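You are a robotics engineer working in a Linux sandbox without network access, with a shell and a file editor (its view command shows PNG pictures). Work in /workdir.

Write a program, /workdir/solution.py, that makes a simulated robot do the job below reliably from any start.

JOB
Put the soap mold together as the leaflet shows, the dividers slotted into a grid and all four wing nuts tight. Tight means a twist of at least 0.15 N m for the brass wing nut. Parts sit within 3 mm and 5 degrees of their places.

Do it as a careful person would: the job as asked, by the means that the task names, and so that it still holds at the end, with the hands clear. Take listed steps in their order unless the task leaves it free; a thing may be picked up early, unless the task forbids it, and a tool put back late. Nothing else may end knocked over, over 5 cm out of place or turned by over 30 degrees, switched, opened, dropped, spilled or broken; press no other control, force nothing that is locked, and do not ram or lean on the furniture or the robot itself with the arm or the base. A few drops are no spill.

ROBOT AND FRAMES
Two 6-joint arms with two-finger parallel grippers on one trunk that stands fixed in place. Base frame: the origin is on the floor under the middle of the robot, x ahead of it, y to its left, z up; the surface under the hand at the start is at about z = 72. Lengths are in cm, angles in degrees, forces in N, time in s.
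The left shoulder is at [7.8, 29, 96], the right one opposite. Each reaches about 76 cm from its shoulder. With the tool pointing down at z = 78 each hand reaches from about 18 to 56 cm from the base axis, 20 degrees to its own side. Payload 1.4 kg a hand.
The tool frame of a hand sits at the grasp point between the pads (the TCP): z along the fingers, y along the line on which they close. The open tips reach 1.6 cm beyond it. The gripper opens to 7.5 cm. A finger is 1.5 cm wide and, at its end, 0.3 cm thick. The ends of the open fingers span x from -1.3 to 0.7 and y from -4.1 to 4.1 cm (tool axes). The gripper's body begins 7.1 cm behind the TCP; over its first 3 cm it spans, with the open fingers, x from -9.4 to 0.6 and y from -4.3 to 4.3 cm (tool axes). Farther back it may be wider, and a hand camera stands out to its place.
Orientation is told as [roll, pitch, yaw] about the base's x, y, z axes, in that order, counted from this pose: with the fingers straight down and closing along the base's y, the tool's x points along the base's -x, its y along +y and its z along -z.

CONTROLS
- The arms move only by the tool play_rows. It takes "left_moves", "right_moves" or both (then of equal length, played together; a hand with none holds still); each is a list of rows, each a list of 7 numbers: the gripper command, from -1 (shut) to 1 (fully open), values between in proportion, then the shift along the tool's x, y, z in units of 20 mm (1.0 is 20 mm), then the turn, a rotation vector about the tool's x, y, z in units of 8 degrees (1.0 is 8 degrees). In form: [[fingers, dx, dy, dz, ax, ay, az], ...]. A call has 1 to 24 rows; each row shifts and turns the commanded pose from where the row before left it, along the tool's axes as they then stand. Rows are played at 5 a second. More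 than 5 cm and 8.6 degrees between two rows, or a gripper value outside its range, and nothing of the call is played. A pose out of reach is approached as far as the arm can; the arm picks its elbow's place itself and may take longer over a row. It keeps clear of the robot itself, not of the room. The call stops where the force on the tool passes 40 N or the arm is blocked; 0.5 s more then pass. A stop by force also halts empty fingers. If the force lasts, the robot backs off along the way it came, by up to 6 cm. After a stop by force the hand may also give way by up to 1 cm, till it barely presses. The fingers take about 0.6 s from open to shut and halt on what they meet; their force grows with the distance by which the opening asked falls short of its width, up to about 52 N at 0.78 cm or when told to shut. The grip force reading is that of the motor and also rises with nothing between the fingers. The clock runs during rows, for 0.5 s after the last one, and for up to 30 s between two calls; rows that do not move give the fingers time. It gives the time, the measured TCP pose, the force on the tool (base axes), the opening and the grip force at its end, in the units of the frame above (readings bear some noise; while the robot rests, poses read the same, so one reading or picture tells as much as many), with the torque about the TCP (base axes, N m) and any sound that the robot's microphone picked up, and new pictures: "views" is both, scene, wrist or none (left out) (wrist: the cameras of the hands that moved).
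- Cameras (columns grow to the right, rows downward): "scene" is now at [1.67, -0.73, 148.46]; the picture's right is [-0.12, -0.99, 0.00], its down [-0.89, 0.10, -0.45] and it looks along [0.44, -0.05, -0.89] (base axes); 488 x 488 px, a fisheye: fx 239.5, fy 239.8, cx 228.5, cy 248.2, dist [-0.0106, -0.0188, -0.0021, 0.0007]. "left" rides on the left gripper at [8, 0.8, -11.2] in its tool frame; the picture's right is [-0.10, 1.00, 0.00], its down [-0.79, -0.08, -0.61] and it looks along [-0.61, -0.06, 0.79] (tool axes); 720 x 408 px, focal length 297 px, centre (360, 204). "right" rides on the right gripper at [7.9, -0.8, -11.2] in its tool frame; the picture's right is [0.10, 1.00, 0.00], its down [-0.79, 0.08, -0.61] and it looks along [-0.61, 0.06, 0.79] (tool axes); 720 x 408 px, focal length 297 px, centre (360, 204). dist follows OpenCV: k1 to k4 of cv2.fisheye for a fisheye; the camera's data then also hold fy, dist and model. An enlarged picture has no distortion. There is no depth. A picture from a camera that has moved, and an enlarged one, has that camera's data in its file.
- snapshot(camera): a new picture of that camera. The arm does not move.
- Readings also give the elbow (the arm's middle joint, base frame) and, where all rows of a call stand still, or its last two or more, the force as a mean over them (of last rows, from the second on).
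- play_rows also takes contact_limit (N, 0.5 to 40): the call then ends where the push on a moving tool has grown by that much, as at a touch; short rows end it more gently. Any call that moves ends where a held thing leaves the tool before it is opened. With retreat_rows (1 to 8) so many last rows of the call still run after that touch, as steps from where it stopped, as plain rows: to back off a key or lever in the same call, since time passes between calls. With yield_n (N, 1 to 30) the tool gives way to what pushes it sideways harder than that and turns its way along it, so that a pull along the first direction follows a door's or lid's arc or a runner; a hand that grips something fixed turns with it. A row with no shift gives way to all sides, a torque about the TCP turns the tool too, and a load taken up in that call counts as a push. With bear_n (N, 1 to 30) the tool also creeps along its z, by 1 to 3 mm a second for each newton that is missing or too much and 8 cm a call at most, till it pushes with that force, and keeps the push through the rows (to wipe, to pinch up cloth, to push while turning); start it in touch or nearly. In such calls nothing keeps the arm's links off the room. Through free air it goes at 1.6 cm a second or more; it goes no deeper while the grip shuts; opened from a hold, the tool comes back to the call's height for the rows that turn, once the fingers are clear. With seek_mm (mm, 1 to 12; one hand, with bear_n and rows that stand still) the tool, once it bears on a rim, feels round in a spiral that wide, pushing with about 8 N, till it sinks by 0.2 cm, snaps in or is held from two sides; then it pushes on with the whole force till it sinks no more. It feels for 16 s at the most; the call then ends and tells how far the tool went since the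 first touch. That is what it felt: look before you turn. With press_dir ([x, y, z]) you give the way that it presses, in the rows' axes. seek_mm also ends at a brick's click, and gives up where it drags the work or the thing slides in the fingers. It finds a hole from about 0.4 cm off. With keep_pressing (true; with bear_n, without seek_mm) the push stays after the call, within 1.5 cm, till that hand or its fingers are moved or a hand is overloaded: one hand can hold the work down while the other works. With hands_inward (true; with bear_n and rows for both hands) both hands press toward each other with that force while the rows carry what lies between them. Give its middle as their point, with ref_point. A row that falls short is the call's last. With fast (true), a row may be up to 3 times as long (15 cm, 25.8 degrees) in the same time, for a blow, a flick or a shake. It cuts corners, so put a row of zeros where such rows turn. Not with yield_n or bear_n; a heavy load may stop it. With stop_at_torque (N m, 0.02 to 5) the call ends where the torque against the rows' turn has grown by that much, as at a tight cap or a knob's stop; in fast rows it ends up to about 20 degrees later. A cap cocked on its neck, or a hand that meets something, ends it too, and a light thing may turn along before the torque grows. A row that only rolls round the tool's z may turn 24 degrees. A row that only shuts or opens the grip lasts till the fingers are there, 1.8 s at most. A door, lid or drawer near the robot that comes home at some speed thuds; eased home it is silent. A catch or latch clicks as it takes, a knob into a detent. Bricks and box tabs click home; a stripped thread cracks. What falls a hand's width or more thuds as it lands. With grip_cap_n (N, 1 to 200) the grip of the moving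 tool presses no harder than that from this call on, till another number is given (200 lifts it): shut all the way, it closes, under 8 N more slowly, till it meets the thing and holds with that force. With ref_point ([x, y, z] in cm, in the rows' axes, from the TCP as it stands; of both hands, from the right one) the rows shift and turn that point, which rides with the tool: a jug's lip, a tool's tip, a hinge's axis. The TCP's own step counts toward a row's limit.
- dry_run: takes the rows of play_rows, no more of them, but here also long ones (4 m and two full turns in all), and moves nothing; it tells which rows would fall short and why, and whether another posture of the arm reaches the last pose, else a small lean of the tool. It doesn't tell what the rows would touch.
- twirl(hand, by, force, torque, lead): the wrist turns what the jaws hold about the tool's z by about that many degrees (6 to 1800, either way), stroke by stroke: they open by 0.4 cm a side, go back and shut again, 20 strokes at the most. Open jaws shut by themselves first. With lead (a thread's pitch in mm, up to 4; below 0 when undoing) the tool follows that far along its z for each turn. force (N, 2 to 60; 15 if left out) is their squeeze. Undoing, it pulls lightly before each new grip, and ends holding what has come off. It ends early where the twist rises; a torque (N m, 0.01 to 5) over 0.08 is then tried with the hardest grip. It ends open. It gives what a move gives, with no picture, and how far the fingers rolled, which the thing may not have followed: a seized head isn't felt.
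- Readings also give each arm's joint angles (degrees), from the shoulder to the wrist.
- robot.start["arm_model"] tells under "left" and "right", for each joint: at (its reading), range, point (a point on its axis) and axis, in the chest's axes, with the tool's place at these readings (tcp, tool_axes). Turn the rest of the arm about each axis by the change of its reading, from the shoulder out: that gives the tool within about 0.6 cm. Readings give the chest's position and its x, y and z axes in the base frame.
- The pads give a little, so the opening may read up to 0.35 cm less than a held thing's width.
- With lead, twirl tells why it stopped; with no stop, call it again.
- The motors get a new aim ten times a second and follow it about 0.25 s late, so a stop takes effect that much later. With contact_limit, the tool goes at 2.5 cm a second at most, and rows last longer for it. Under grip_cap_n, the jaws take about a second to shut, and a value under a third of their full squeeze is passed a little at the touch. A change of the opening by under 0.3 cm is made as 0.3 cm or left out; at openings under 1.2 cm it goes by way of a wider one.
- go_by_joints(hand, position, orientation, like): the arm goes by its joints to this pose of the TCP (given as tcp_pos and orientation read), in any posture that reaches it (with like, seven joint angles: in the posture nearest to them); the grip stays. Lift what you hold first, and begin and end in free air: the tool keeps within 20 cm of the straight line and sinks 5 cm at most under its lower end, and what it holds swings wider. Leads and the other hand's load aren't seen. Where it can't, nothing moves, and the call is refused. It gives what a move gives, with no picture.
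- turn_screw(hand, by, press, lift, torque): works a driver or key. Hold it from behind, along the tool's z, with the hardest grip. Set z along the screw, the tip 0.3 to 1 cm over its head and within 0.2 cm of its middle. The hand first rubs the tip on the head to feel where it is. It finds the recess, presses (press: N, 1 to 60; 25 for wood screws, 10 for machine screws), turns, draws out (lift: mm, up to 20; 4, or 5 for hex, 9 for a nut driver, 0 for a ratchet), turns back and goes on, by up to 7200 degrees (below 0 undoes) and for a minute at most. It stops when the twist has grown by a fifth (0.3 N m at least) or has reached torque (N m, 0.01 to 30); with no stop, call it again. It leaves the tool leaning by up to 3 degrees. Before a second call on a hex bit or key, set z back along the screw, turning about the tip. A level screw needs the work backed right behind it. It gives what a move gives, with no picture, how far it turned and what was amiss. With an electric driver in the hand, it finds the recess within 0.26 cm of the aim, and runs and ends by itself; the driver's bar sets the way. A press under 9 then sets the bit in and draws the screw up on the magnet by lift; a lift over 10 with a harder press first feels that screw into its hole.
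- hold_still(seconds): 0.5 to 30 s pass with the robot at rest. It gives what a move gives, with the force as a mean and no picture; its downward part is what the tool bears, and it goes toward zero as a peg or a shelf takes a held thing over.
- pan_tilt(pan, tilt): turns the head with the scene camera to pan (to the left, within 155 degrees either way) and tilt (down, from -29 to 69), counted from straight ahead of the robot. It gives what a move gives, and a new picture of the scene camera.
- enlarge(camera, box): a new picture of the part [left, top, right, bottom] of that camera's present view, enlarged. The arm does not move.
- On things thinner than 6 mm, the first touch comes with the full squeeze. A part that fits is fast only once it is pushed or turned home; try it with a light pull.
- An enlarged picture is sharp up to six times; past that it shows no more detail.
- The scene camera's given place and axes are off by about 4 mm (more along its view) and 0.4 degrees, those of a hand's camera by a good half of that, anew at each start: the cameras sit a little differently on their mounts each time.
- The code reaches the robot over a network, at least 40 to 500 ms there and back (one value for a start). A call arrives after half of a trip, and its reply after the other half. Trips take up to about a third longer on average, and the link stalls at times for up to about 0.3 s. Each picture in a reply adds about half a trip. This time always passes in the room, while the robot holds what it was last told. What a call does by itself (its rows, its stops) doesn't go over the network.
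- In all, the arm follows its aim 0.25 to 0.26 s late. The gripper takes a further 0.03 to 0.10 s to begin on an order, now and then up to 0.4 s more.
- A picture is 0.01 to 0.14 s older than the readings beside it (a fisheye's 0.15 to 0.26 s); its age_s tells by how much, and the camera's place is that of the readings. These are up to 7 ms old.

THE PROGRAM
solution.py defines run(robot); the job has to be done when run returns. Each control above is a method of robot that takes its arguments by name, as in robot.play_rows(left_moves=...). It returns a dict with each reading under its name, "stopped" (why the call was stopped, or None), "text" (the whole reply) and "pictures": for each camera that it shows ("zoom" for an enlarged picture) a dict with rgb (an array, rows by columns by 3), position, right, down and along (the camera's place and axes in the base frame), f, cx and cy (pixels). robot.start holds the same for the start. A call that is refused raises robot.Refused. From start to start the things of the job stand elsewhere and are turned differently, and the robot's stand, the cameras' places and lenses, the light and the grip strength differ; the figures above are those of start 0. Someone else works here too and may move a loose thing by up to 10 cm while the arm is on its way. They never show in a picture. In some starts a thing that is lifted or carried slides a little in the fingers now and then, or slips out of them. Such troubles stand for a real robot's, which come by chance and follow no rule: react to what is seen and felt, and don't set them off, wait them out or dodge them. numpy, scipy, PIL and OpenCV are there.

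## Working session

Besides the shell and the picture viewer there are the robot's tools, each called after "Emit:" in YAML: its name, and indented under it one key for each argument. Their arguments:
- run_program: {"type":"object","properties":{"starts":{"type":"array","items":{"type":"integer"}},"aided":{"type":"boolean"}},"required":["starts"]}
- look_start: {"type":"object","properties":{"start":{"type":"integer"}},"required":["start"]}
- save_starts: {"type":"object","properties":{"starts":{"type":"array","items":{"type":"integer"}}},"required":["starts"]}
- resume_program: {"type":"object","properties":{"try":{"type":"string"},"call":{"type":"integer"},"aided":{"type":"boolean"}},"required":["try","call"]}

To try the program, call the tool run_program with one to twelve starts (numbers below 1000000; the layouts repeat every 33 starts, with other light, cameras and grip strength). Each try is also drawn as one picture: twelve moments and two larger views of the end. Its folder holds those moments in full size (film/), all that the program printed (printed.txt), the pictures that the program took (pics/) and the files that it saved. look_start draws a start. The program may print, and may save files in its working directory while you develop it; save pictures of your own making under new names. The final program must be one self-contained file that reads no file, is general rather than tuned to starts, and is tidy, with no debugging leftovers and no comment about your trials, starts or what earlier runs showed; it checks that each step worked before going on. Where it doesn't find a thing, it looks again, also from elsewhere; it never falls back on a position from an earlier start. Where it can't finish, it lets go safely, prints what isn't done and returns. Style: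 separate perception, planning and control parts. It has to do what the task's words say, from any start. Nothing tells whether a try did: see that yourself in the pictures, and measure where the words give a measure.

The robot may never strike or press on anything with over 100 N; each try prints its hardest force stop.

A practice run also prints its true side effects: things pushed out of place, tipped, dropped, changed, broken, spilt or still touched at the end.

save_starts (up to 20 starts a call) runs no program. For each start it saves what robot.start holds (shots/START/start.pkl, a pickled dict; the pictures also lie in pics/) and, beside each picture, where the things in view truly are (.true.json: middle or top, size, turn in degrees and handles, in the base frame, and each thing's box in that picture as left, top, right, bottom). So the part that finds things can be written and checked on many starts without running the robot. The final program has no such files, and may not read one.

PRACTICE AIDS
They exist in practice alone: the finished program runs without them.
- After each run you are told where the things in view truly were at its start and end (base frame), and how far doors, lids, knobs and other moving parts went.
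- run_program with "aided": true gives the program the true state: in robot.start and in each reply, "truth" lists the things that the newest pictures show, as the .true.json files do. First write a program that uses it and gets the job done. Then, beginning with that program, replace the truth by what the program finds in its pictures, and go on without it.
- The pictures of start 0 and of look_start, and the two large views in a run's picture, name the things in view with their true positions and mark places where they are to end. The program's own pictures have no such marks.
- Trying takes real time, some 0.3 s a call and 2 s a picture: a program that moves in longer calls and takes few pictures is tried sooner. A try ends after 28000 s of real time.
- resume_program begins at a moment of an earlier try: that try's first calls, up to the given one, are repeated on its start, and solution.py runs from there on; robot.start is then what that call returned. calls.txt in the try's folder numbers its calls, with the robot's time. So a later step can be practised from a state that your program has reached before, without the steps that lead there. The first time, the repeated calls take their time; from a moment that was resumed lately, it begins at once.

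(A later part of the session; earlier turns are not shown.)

```bash
cd /workdir; cat dev/src/a_geometry.py dev/src/b_models.py
```

```text
"""Assembles the soap mold with two soft arms, steered by the cameras.

Parts of this file: geometry, part models, perception, arm model, planning, control, the job.
Lengths are in cm; angles are in radians unless a name or a comment says degrees.
"""
import collections
import itertools

import cv2
import numpy as np
from scipy import ndimage
from scipy.optimize import least_squares
from scipy.spatial import ConvexHull
from scipy.spatial.transform import Rotation

# ======================================================================================
# Geometry
# ======================================================================================

X, Y, Z = np.eye(3)
DEG = np.pi / 180
TOOL_DOWN = np.diag([-1.0, 1.0, -1.0])


class Trouble(Exception):
    """A step did not work out."""


def unit(v):
    v = np.asarray(v, float)
    return v / np.maximum(np.linalg.norm(v, axis=-1, keepdims=True), 1e-12)


def length(v):
    return float(np.linalg.norm(v))


def wrap(angle):
    return (angle + np.pi) % (2 * np.pi) - np.pi


def turn(vector):
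    """The rotation matrix of a rotation vector."""
    return cv2.Rodrigues(np.array(vector, float))[0]


def turn_of(rotation):
    """The rotation vector of a rotation matrix."""
    return Rotation.from_matrix(rotation).as_rotvec()


def frame(position=(0, 0, 0), rotation=None):
    pose = np.eye(4)
    pose[:3, 3] = position
    if rotation is not None:
        pose[:3, :3] = rotation
    return pose


def flat(x, y, z, yaw=0.0):
    return frame((x, y, z), turn(Z * yaw))


def inverse(pose):
    return frame(-pose[:3, :3].T @ pose[:3, 3], pose[:3, :3].T)


def apply(pose, points):
    return np.asarray(points, float) @ pose[:3, :3].T + pose[:3, 3]


def carried(poses, points):
    """Points in the axes of many poses."""
    return points @ np.swapaxes(poses[..., :3, :3], -1, -2) + poses[..., None, :3, 3]


def yaw_of(pose):
    return float(np.arctan2(pose[1, 0], pose[0, 0]))


def shifted(pose, shift):
    return frame(pose[:3, 3] + shift, pose[:3, :3])


def twisted(pose, twist, pivot):
    """The pose after a shift twist[:3] and a turn twist[3:] about the pivot."""
    rotation = turn(twist[3:])
    return frame(pivot + rotation @ (pose[:3, 3] - pivot) + twist[:3], rotation @ pose[:3, :3])


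def twist_between(start, end):
    return np.r_[end[:3, 3] - start[:3, 3], turn_of(end[:3, :3] @ start[:3, :3].T)]


def blend(start, end, share):
    return twisted(start, twist_between(start, end) * share, start[:3, 3])


def angle_between(a, b):
    return float(np.arccos(np.clip(unit(a) @ unit(b), -1, 1)))


def tool_rotation(degrees):
    """The tool's axes for [roll, pitch, yaw] as the robot tells them."""
    return Rotation.from_euler("xyz", degrees, degrees=True).as_matrix() @ TOOL_DOWN


def tool_degrees(rotation):
    return Rotation.from_matrix(rotation @ TOOL_DOWN).as_euler("xyz", degrees=True)


def tool_axes(approach, closing):
    """The tool's axes with z along approach and y as near to closing as can be."""
    z = unit(approach)
    y = unit(closing - z * (closing @ z))
    return np.column_stack([np.cross(y, z), y, z])


# ======================================================================================
# Models of the kit and of the gripper, as unions of convex solids
# ======================================================================================

TABLE_Z = 72.0
PLATE = np.array([20.9, 28.9, 2.4])
STUD_X, STUD_Y, STUD_TOP = 8.6, 11.3, 9.65
WALL_HEIGHT, DIVIDER_HEIGHT, BAR_HEIGHT = 5.0, 4.4, 1.2
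NUT_SEAT = PLATE[2] + WALL_HEIGHT + BAR_HEIGHT
HOLE_SIDE = 0.3                       # a long wall's holes lie this far behind its middle
WHITE_PLACES = (-2.467, 2.467)
GREEN_PLACES = (-6.48, -2.16, 2.16, 6.48)
RACK_PITCH, RACK_FLOOR = 4.2, 0.8
HUB, HUB_HEIGHT, WING_SPAN = 1.5, 1.07, 3.4   # a nut's hub and wings

TABLE, PINE, OAK, RACK, DARK, GREEN, WHITE, SHEET, LINER, BRASS, STEEL, HOLE, FINGER, ROBOT, UNKNOWN = range(15)


class Solid:
    """The convex hull of some corners: its face planes and its edges.

    A decal is a thin patch that shows only its upper (1) or lower (-1) outline.
    """

    def __init__(self, corners, material, decal=0):
        corners = np.array(corners, float)
        hull = ConvexHull(corners)
        _, first, face = np.unique(hull.equations.round(4) + 0.0, axis=0, return_index=True,
                                   return_inverse=True)
        self.corners, self.material = corners[hull.vertices], material
        self.planes = hull.equations[first]
        self.edges = []
        for i, j in zip(*np.nonzero(hull.neighbors > np.arange(len(face))[:, None])):
            normals = self.planes[face[[i, hull.neighbors[i, j]]], :3]
            if normals[0] @ normals[1] < 0.9999 and not (decal and (decal * normals[:, 2]).max() < 0.5):
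                self.edges.append((*corners[np.delete(hull.simplices[i], j)], *normals))


def box(x, y, z, material, decal=0):
    return Solid(list(itertools.product(x, y, z)), material, decal)


def slab(outline, y, material):
    """An outline in x and z, drawn out along y."""
    return Solid([(x, side, z) for x, z in outline for side in y], material)


def round_solid(x, y, rings, material, decal=0, sides=12):
    """A body of revolution about an upright axis, from (height, radius) pairs."""
    angles = (np.arange(sides) + 0.5) * 2 * np.pi / sides
    grow = 2 / (1 + np.cos(np.pi / sides))
    return Solid([(x + grow * r * np.cos(a), y + grow * r * np.sin(a), z)
                  for z, r in rings for a in angles], material, decal)


def panel(x0, x1, z0, z1, cuts):
    """A rectangle with its corners cut: bottom left, bottom right, top right, top left."""
    a, b, c, d = cuts
    return [(x0, z0 + a), (x0 + a, z0), (x1 - b, z0), (x1, z0 + b),
            (x1, z1 - c), (x1 - c, z1), (x0 + d, z1), (x0, z1 - d)]


def both(half):
    return (-half, half)


class Shape:
    """Solids, with points spread along their edges for matching against pictures.

    On edges that are shorter than a length, the points count for more.
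    """

    def __init__(self, solids, spacing=0.2, short=0.01):
        self.solids = solids
        rows = []
        for solid in solids:
            for a, b, n1, n2 in solid.edges:
                stress = np.clip(short / length(b - a), 1, 4)
                count = max(1, int(round(length(b - a) / spacing * stress)))
                for i in range(count):
                    rows.append(np.r_[a + (b - a) * (i + 0.5) / count, unit(b - a), n1, n2,
                                      length(b - a) / count * stress, (i * 0.618034 + len(rows) * 1e-9) % 1])
        rows = np.array(rows)
        self.points, self.tangents = rows[:, 0:3], rows[:, 3:6]
        self.normals1, self.normals2 = rows[:, 6:9], rows[:, 9:12]
        self.spacing, self.rank = rows[:, 12], rows[:, 13]
        self.crease = (self.normals1 * self.normals2).sum(1) < 0.8
        corners = np.vstack([solid.corners for solid in solids])
        self.low, self.high = corners.min(0), corners.max(0)
        self.corners = np.array(list(itertools.product(*zip(self.low, self.high))))


def base_shape():
    top = PLATE[2]
    solids = [box(both(PLATE[0] / 2), both(PLATE[1] / 2), (0.25, top), OAK),
              box(both(6.53), both(10.03), (top, top + 0.01), LINER, decal=1)]
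    for x, y in itertools.product(both(STUD_X), both(STUD_Y)):
        solids.append(round_solid(x, y, [(top, 0.32), (STUD_TOP - 0.15, 0.32), (STUD_TOP, 0.2)], STEEL))
    return Shape(solids)


def long_wall_shape():
    h, cut, near, far = WALL_HEIGHT / 2, 0.12, STUD_Y - 0.74, STUD_Y + 0.74
    solids = [box(both(13.4), (-0.6, 1.1), both(h), PINE),
              slab(panel(-near, near, -h, h, [cut] * 4), (-1.1, -0.6), PINE),
              slab(panel(far, 13.4, -h, h, [cut, 0, 0, cut]), (-1.1, -0.6), PINE),
              slab(panel(-13.4, -far, -h, h, [0, cut, cut, 0]), (-1.1, -0.6), PINE)]
    solids += [round_solid(x, HOLE_SIDE, [(h, 0.33), (h + 0.01, 0.33)], HOLE, decal=1)
               for x in both(STUD_Y)]
    return Shape(solids)


def short_wall_shape():
    h, cut, lead = WALL_HEIGHT / 2, 0.3, 0.1
    near, far = WHITE_PLACES[1] - 0.25, WHITE_PLACES[1] + 0.25
    return Shape([slab(panel(-7.65, 7.65, -h, h, [cut] * 4), (-0.18, 0.7), PINE),
                  slab(panel(-near, near, -h, h, [lead] * 4), (-0.7, -0.18), PINE),
                  slab(panel(far, 7.65, -h, h, [lead, cut, cut, lead]), (-0.7, -0.18), PINE),
                  slab(panel(-7.65, -far, -h, h, [cut, lead, lead, cut]), (-0.7, -0.18), PINE)])


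def divider_shape(half, slots, up, material):
    """A divider whose slots open upward (up = 1) or downward (up = -1)."""
    h, cut, lead = DIVIDER_HEIGHT / 2, 0.25, 0.2
    stops = [-half] + [x + side for x in slots for side in both(0.24)] + [half]
    outlines = [panel(-half, half, -h, -0.05, [cut, cut, 0, 0])]
    outlines += [panel(a, b, -0.05, h, [0, 0, cut if b == half else lead, cut if a == -half else lead])
                 for a, b in zip(stops[::2], stops[1::2])]
    return Shape([slab([(x, up * z) for x, z in outline], both(0.2), material) for outline in outlines], short=1.6)


def bar_shape():
    h = BAR_HEIGHT / 2
    return Shape([box(both(9.9), both(1.0), both(h), DARK)]
                 + [round_solid(x, 0, [(h, 0.33), (h + 0.01, 0.33)], HOLE, decal=1)
                    for x in both(STUD_X)])


def nut_shape():
    """The origin is the middle of the hub's underside; the wings spread along x and rise along z."""
    wing = [(0.7, 0.3), (1.5, 0.7), (WING_SPAN / 2, 1.53), (1.33, 1.9), (0.62, 1.03)]
    return Shape([round_solid(0, 0, [(0, HUB / 2), (0.95, HUB / 2), (HUB_HEIGHT, 0.63)], BRASS, sides=16),
                  round_solid(0, 0, [(HUB_HEIGHT, 0.33), (HUB_HEIGHT + 0.01, 0.33)], UNKNOWN, decal=1),
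                  round_solid(0, 0, [(-0.01, 0.39), (0, 0.39)], UNKNOWN, decal=-1)]
                 + [slab([(side * x, z) for x, z in wing], both(0.15), BRASS) for side in both(1)],
                 spacing=0.1)


def rack_shape(half_x, half_y, rail_x):
    """A divider holder; its dividers run along x."""
    return Shape([box(both(half_x), both(half_y), (0, RACK_FLOOR), RACK)]
                 + [box((x - 0.6, x + 0.6), both(half_y), (RACK_FLOOR, 2.0), RACK) for x in both(rail_x)])


SHAPES = {
    "base": base_shape(),
    "long wall": long_wall_shape(),
    "short wall": short_wall_shape(),
    "white divider": divider_shape(10.9, GREEN_PLACES, 1, WHITE),
    "green divider": divider_shape(7.1, WHITE_PLACES, -1, GREEN),
    "bar": bar_shape(),
    "nut": nut_shape(),
    "white rack": rack_shape(9.0, 4.2, 7.9),
    "green rack": rack_shape(5.2, 8.4, 4.1),
    "leaflet": Shape([slab([(0, 0), (0, 0.4), (14.0, 26.5), (14.5, 26.3)], both(21.0), SHEET)], spacing=0.5),
}


FINGER_TIP = np.array([0.1, 0.0, 1.55])
FINGER_SECTIONS = [(1.55, -0.52, 0.24), (-1.14, -2.52, 0.72), (-3.9, -4.24, 1.87), (-6.3, -9.0, 2.6)]


def finger_shape(side, material, sections):
    """A finger in tool axes, with its pad at y = 0, from sections of (z, least x, thickness)."""
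    return Shape([Solid([(x, side * y, z) for z, back, thick in pair for x in (back, 0.7) for y in (0, thick)],
                        material) for pair in zip(sections, sections[1:])])


FINGERS = {side: finger_shape(side, ROBOT, FINGER_SECTIONS) for side in both(1)}
PALM = Shape([box((-9.4, 0.7), both(4.3), (-10.1, -6.3), ROBOT),
              round_solid(-4.4, 0, [(-19.5, 3.2), (-10.1, 3.2)], ROBOT)], spacing=1.0)
CAMERA_STICK = Shape([box((6.3, 9.6), both(2.2), (-13.5, -9.9), ROBOT),
                      box((0.0, 7.0), both(1.5), (-14.0, -11.0), ROBOT)], spacing=1.0)
ARM_LINKS = [Shape([round_solid(0, 0, [(-4.5, radius), (span + 4.5, radius)], ROBOT, sides=8)], spacing=5.0)
             for span, radius in ((26.4, 5.0), (25.2, 6.0), (7.4, 4.8))]


class Body:
    """A thing in the room with its believed pose."""

    def __init__(self, kind, pose, shape=None):
        self.kind, self.pose = kind, pose
        self.shape = shape or SHAPES[kind]
        self.setbacks = []                # the arms and grasps with which handling it has failed

    @property
    def position(self):
        return self.pose[:3, 3]


def gripper_bodies(tool, width):
    return [Body("robot", tool @ frame((0, side * width / 2, 0)), FINGERS[side]) for side in both(1)] \
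        + [Body("robot", tool, PALM)]
```

```bash
cd /workdir; cat dev/src/c_vision.py
```

```text
# ======================================================================================
# Perception: fitting the models' edges to pictures
# ======================================================================================

# A material's look on an upward face: log brightness, log(red / green), log(blue / green).
# The last number is the share of its colour that it keeps in deep shade.
LOOKS = np.array([
    [3.95, -0.28, 0.20, 0.0],   # TABLE
    [4.85, 0.30, -0.48, 0.6],   # PINE
    [4.35, 0.40, -0.50, 0.5],   # OAK
    [3.95, 0.28, -0.38, 0.2],   # RACK
    [3.70, 0.25, -0.12, 0.2],   # DARK
    [4.55, -0.32, -0.24, 0.4],  # GREEN
    [5.25, 0.04, -0.04, 0.0],   # WHITE
    [5.05, 0.05, -0.05, 0.0],   # SHEET
    [4.50, 0.07, -0.08, 0.0],   # LINER
    [4.20, 0.38, -0.58, 0.3],   # BRASS
    [4.20, 0.10, -0.08, 0.0],   # STEEL
    [3.30, 0.30, -0.30, 0.0],   # HOLE
    [3.60, 0.00, 0.05, 0.0],    # FINGER
    [4.00, 0.00, 0.05, 0.0],    # ROBOT
    [4.30, 0.00, 0.00, 0.0],    # UNKNOWN
])
SIDE_SHADE = 0.35            # how much darker an upright face is
BRIGHTNESS_WEIGHT = 0.5


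def colour_miss(looks, expected):
    """How far measured colours are from all that a material can show in light and shade."""
    colour, seen = expected[..., 1:3], looks[..., 1:]
    share = (seen * colour).sum(-1) / ((colour ** 2).sum(-1) + 1e-6)
    return np.linalg.norm(seen - colour * np.clip(share, expected[..., 3], 1.6)[..., None], axis=-1)


def told_pose(picture):
    axes = np.column_stack([picture["right"], picture["down"], picture["along"]])
    return frame(picture["position"], Rotation.from_matrix(axes).as_matrix())


class View:
    """One picture with its camera. The pose's columns are the picture's right, down and along."""

    def __init__(self, picture, pose=None, blockers=(), veils=(), tint=(0, 0, 0)):
        self.picture, self.rgb = picture, picture["rgb"].astype(np.float32)
        self.told = told_pose(picture)
        self.pose = self.told.copy() if pose is None else pose
        self.f, self.centre = picture["f"], np.array([picture["cx"], picture["cy"]]) - 0.5
        self.size = np.array(self.rgb.shape[1::-1])
        self._blockers = [(b.shape, inverse(self.pose) @ b.pose) for b in blockers]
        self._veils = [(b.shape, inverse(self.pose) @ b.pose) for b in veils]
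        logs = np.log(cv2.GaussianBlur(self.rgb, (0, 0), 0.7) + 12)
        self.looks = np.dstack([logs.mean(2), logs[..., 0] - logs[..., 1], logs[..., 2] - logs[..., 1]])
        self.looks -= np.float32(tint)

    @property
    def eye(self):
        return self.pose[:3, 3]

    @property
    def blockers(self):
        """The robot's own parts, which keep their place in the picture."""
        return [Body("robot", self.pose @ pose, shape) for shape, pose in self._blockers]

    @property
    def veils(self):
        """Parts of the robot that are only roughly known: what lies behind them may or may not show."""
        return [Body("robot", self.pose @ pose, shape) for shape, pose in self._veils]

    def project(self, points):
        """Pixels and depths of points."""
        local = (points - self.eye) @ self.pose[:3, :3]
        depth = local[..., 2]
        return self.centre + self.f * local[..., :2] / np.maximum(depth, 1e-3)[..., None], depth

    def rays(self, pixels):
        """Directions through pixels, scaled to a depth of one."""
        plane = (np.asarray(pixels, float) - self.centre) / self.f
        return np.concatenate([plane, np.ones_like(plane[..., :1])], -1) @ self.pose[:3, :3].T

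    def on_level(self, pixels, z):
        rays = self.rays(pixels)
        return self.eye + rays * ((z - self.eye[2]) / rays[..., 2])[..., None]

    def inside(self, pixels, margin=0):
        return ((pixels >= margin) & (pixels <= self.size - 1 - margin)).all(-1)

    def sample(self, image, pixels):
        grid = pixels.reshape(len(pixels), -1, 2).astype(np.float32)
        values = cv2.remap(image, grid, None, cv2.INTER_LINEAR, borderMode=cv2.BORDER_REPLICATE)
        return values.reshape(pixels.shape[:-1] + image.shape[2:])

    def covers(self, corners, pixels):
        """Which pixels lie within the picture of these corners' bounds."""
        spots, depth = self.project(corners)
        if depth.min() < 0.5:
            return np.full(len(pixels), depth.max() > 0.5)
        return ((pixels >= spots.min(0)) & (pixels <= spots.max(0))).all(1)

    def cast(self, pixels, bodies):
        """What each pixel should show: depth, number of the body (-1 for none), material, normal."""
        rays = self.rays(pixels)
        downward = rays[:, 2] < -0.05
        depth = np.where(downward, (TABLE_Z - self.eye[2]) / np.minimum(rays[:, 2], -0.05), 1e4)
        spot = self.eye + rays * depth[:, None]
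        on_table = downward & (spot[:, 0] > 12) & (spot[:, 0] < 90) & (np.abs(spot[:, 1]) < 70)
        material = np.where(on_table, TABLE, UNKNOWN)
        owner, normal = np.full(len(pixels), -1), np.tile(Z, (len(pixels), 1))
        for number, body in enumerate(bodies):
            near = np.nonzero(self.covers(apply(body.pose, body.shape.corners), pixels))[0]
            if not len(near):
                continue
            eye, local = apply(inverse(body.pose), self.eye), rays[near] @ body.pose[:3, :3]
            for solid in body.shape.solids:
                some = np.nonzero(self.covers(apply(body.pose, solid.corners), pixels[near]))[0]
                if not len(some):
                    continue
                rate = local[some] @ solid.planes[:, :3].T
                rate[np.abs(rate) < 1e-9] = 1e-9
                cross = -(solid.planes[:, :3] @ eye + solid.planes[:, 3]) / rate
                entries = np.where(rate < 0, cross, -np.inf)
                entry, leave = entries.max(1), np.where(rate > 0, cross, np.inf).min(1)
                hit = (entry < leave) & (entry > 0) & (entry < depth[near[some]] - 1e-6)
                index = near[some[hit]]
                depth[index], owner[index], material[index] = entry[hit], number, solid.material
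                normal[index] = solid.planes[entries[hit].argmax(1), :3] @ body.pose[:3, :3].T
        return depth, owner, material, normal


def tint_of(views, things):
    """A camera's colour cast, from what its views show of the upward faces of known things."""
    materials, looks = [], []
    for view in views:
        pixels = 3.0 + 6 * np.argwhere(np.ones(view.size // 6))
        _, _, material, normal = view.cast(pixels, things + view.blockers + view.veils)
        materials.append(np.where(normal[:, 2] > 0.9, material, UNKNOWN))
        looks.append(view.sample(view.looks, pixels[:, None])[:, 0])
    materials, looks = np.concatenate(materials), np.concatenate(looks)
    casts = [np.median(looks[materials == m], 0) - LOOKS[m, :3] for m in (TABLE, PINE, OAK, RACK, DARK, GREEN)
             if (materials == m).sum() > 10]
    return np.median(casts, 0) * (0, 1, 1)


def set_poses(movers, poses):
    for mover, pose in zip(movers, poses):
        mover.pose = pose


class Freedom:
    """A way in which bodies or views may be off together: spread holds one-sigma twists as columns."""

    def __init__(self, movers, pivot, spread):
        self.movers, self.pivot, self.spread = list(movers), np.array(pivot, float), spread
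        self.state = np.zeros(spread.shape[1])

    def step(self, change):
        twist = self.spread @ change
        for mover in self.movers:
            mover.pose = twisted(mover.pose, twist, self.pivot)
        self.pivot = self.pivot + twist[:3]
        self.state = self.state + change


def spread_of(shift, degrees, axes=np.eye(3)):
    """One-sigma twists: shifts along the axes and turns about them; zeros are left out."""
    spread = np.zeros((6, 6))
    spread[:3, :3] = axes * np.broadcast_to(shift, 3)
    spread[3:, 3:] = axes * np.broadcast_to(degrees, 3) * DEG
    return spread[:, np.abs(spread).sum(0) > 0]


def sliding(bodies, shift, degrees):
    """The freedom of things that stand on the table."""
    return Freedom(bodies, np.mean([b.position for b in bodies], 0),
                   spread_of((shift, shift, 0), (0, 0, degrees)))


class Edges:
    """The model edges that one view should show, and how well each offset across them fits."""

    def __init__(self, view, targets, scenery, gap):
        self.view = view
        bodies = list(targets) + [b for b in scenery if b not in targets] + view.blockers
        found = [self._facing(body, gap) for body in targets]
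        self.owner = np.concatenate([np.full(len(f[0]), i) for i, f in enumerate(found)])
        self.points, self.pixels, self.across, self.depth = (np.concatenate(c) for c in zip(*found))
        count = len(self.owner)
        probes = np.concatenate([self.pixels + side * self.across for side in (-1.2, 1.2, -0.05, 0.05)])
        depth, owner, material, normal = (a.reshape(4, count, *a.shape[1:]) for a in view.cast(probes, bodies))
        hidden = depth[2:].min(0) < self.depth - 0.12
        same = (material[0] == material[1]) & ((normal[0] * normal[1]).sum(1) > 0.9) \
            & (np.abs(depth[0] - depth[1]) < 0.3 + 6 * self.depth / view.f)
        keep = ~hidden & ~same & (owner[:2] == self.owner).any(0) & (material[:2] != ROBOT).all(0)
        self.materials = material[:2]
        self.expected = LOOKS[material[:2]]
        self.expected[..., 0] -= SIDE_SHADE * (1 - np.clip(normal[:2, :, 2], 0, 1))
        self.materials, self.expected = self.materials[:, keep], self.expected[:, keep]
        for name in ("owner", "points", "pixels", "across", "depth"):
            setattr(self, name, getattr(self, name)[keep])
        self.veiled = view.cast(self.pixels, view.veils)[1] >= 0

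    def _facing(self, body, gap):
        """Points on a body's outline and on its creases that face the camera, about gap pixels apart."""
        shape, view = body.shape, self.view
        sight = apply(inverse(body.pose), view.eye) - shape.points
        front1, front2 = (sight * shape.normals1).sum(1) > 0, (sight * shape.normals2).sum(1) > 0
        keep = np.nonzero((front1 != front2) | (front1 & shape.crease))[0]
        points = apply(body.pose, shape.points[keep])
        pixels, depth = view.project(points)
        along = (view.project(points + 0.01 * shape.tangents[keep] @ body.pose[:3, :3].T)[0] - pixels) / 0.01
        apart = np.linalg.norm(along, axis=1) * shape.spacing[keep]
        good = (depth > 2) & view.inside(pixels, 4) & (shape.rank[keep] < apart / gap) & (apart > 0.3)
        return points[good], pixels[good], unit(along[good])[:, ::-1] * (1, -1), depth[good]

    def rates(self, targets, freedom):
        """Pixels by which each point moves across its edge for one sigma of a freedom."""
        view = self.view
        sign = np.array([body in freedom.movers for body in targets], float)[self.owner] \
            - (view in freedom.movers)
        back = -(self.across * (self.pixels - view.centre)).sum(1) / view.f
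        pull = np.column_stack([self.across, back]) @ view.pose[:3, :3].T * (view.f / self.depth)[:, None]
        return np.hstack([pull, np.cross(self.points - freedom.pivot, pull)]) @ freedom.spread * sign[:, None]

    def _profile(self, image, offsets):
        line = self.pixels[:, None] + self.across[:, None] * offsets[..., None]
        along = self.across[:, None, ::-1] * (1.2, -1.2)
        return sum(self.view.sample(image, line + k * along) for k in (-1, 0, 1)) / 3

    def scores(self, reach):
        """For whole-pixel offsets within reach: how much the picture there looks like this edge."""
        looks = self._profile(self.view.looks, np.arange(-reach - 2.0, reach + 3)[None])
        sides = np.stack([looks[:, :-4], looks[:, 4:]])
        weights = np.array([BRIGHTNESS_WEIGHT, 1, 1])
        step = (looks[:, 3:-1] + looks[:, 4:] - looks[:, :-4] - looks[:, 1:-3]) * weights / 2
        wanted = ((self.expected[1] - self.expected[0])[:, :3] * weights)[:, None]
        size = np.linalg.norm(wanted, axis=2)
        known = self.materials != UNKNOWN
        signed = (known.all(0) & (self.materials[0] != self.materials[1]))[:, None] & (size > 0.15)
        hue = wanted * (0, 1, 1)
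        along = np.maximum((step * wanted).sum(2) / np.maximum(size, 0.1),
                           (step * hue).sum(2) / np.maximum(np.linalg.norm(hue, axis=2), 0.3))
        self.contrast = np.maximum(np.where(signed, along, 0.7 * np.linalg.norm(step, axis=2)), 0)
        strength = self.contrast ** 2 / (self.contrast ** 2 + (0.2 * np.clip(size, 0.25, 0.8)) ** 2)
        slack = 0.15 + 0.1 * size + 0.15 * np.isin(self.materials, (STEEL, WHITE, HOLE))[..., None]
        miss = (colour_miss(sides, self.expected[:, :, None]) / slack) ** 2
        return strength * np.exp(-0.5 * (miss * known[..., None]).sum(0))

    def sharpen(self, offsets):
        """Moves whole-pixel offsets onto the steepest change of colour."""
        steps = np.arange(-3, 3.01, 0.5)
        colours = self._profile(self.view.rgb, offsets[:, None] + steps)
        way = unit(colours[:, 9:11].mean(1) - colours[:, 2:4].mean(1))
        slope = np.maximum(np.einsum("nsc,nc->ns", colours[:, 2:] - colours[:, :-2], way), 0)
        slope = np.maximum(slope - 0.3 * slope[:, 3:8].max(1, keepdims=True), 0) + 1e-6
        centre = np.zeros(len(offsets))
        for _ in range(3):
            weight = slope * np.exp(-0.5 * ((steps[1:-1] - centre[:, None]) / 1.3) ** 2)
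            centre = (weight * steps[1:-1]).sum(1) / weight.sum(1)
        return offsets + centre


class Match:
    """The outcome of a fit: how well each body's edges are borne out, and what doubt is left."""

    def __init__(self, targets, seen, agreement, freedoms, covariance):
        self.targets, self.agreement = targets, agreement
        self.owner = np.concatenate([np.zeros(0, int)] + [edges.owner for edges in seen])
        self.veiled = np.concatenate([np.zeros(0, bool)] + [edges.veiled for edges in seen])
        self.freedoms, self.covariance = freedoms, covariance

    def _of(self, bodies):
        return np.isin(self.owner, [i for i, body in enumerate(self.targets) if body in bodies or not bodies])

    def expected(self, *bodies):
        """How many edge points should show."""
        return float(np.where(self.veiled, self.agreement, 1)[self._of(bodies)].sum())

    def support(self, *bodies):
        return float(self.agreement[self._of(bodies)].sum())

    def quality(self, *bodies):
        return self.support(*bodies) / (self.expected(*bodies) + 3)

    def doubt(self, mover, point, against=None):
        """The standard deviation of a mover's point along x, y and z, against another mover's."""
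        rates = np.hstack([
            (f.spread[:3] + np.cross(f.spread[3:].T, point - f.pivot).T)
            * ((mover in f.movers) - (against in f.movers)) for f in self.freedoms])
        return np.sqrt(np.diag(rates @ self.covariance @ rates.T))


def search_freedoms(scores, rates, state, reach, random):
    """The step that puts most edge points on likely edges, by a narrowing random search."""
    if len(scores) > 500:
        some = random.choice(len(scores), 500, replace=False)
        scores, rates = scores[some], rates[some]
    rows = np.arange(len(scores)) * scores.shape[1]
    mean, root = -state, np.eye(len(state))
    for _ in range(9):
        blur = max(0.3 * np.median(np.linalg.norm(rates @ root, axis=1)), 0.8)
        field = ndimage.gaussian_filter1d(ndimage.maximum_filter1d(scores, 2 * int(blur / 2) + 1, axis=1),
                                          blur * 0.7, axis=1, mode="constant")
        field[:, [0, -1]] = field.mean(1, keepdims=True)
        steps = mean + random.standard_normal((700, len(state))) @ root.T
        offsets = np.clip(np.rint(steps @ rates.T + reach), 0, 2 * reach).astype(np.intp)
        worth = field.ravel()[offsets + rows].mean(1) - 0.002 * ((steps + state) ** 2).sum(1)
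        best = steps[np.argsort(-worth)[:35]]
        mean = best[:12].mean(0)
        root = np.linalg.cholesky(0.75 * (best - mean).T @ (best - mean) / 35 + 0.25 * root @ root.T
                                  + 1e-9 * np.eye(len(state)))
    return mean


def fit(views, targets, freedoms, scenery=(), searches=1, gap=6.0):
    """Moves bodies and views within their freedoms till the targets' edges lie on the pictures' edges."""
    random = np.random.default_rng(1)
    splits = np.cumsum([len(f.state) for f in freedoms])[:-1]
    match = Match(targets, [], np.zeros(0), freedoms, np.eye(sum(len(f.state) for f in freedoms)))
    for stage in range(searches + 2):
        seen = [e for e in (Edges(view, targets, scenery, gap) for view in views if targets) if len(e.owner)]
        if not seen:
            break
        state = np.concatenate([f.state for f in freedoms])
        rates = np.vstack([np.hstack([e.rates(targets, f) for f in freedoms]) for e in seen])
        reach = 5
        if stage < searches:
            reach = int(np.clip(2.5 * np.percentile(np.linalg.norm(rates, axis=1), 80) + 3, 6, 70))
        scores = np.vstack([e.scores(reach) for e in seen])
        step = search_freedoms(scores, rates, state, reach, random) if stage < searches else 0 * state
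        contrast = np.vstack([e.contrast for e in seen])
        peaks = scores * (contrast >= ndimage.maximum_filter1d(contrast, 3, axis=1))
        bounds = np.cumsum([len(e.owner) for e in seen])[:-1]
        for width in (2.5, 1.5, 1.0) if stage <= searches else (1.2, 0.8):
            apart = np.arange(-reach, reach + 1) - (rates @ step)[:, None]
            pick = (peaks / (1 + (apart / width) ** 2)).argmax(1)
            worth = peaks[np.arange(len(pick)), pick]
            offsets = np.concatenate([e.sharpen(o) for e, o in zip(seen, np.split(pick - reach, bounds))])
            for _ in range(4):
                agreement = worth / (1 + ((offsets - rates @ step) / width) ** 2) ** 2
                information = rates.T @ (rates * agreement[:, None]) + np.eye(len(state))
                step = np.linalg.solve(information, rates.T @ (agreement * offsets) - state)
        for freedom, change in zip(freedoms, np.split(step, splits)):
            freedom.step(change)
        agreement = worth / (1 + ((offsets - rates @ step) / 1.3) ** 4)
        match = Match(targets, seen, agreement, freedoms, np.linalg.inv(information))
    return match
```

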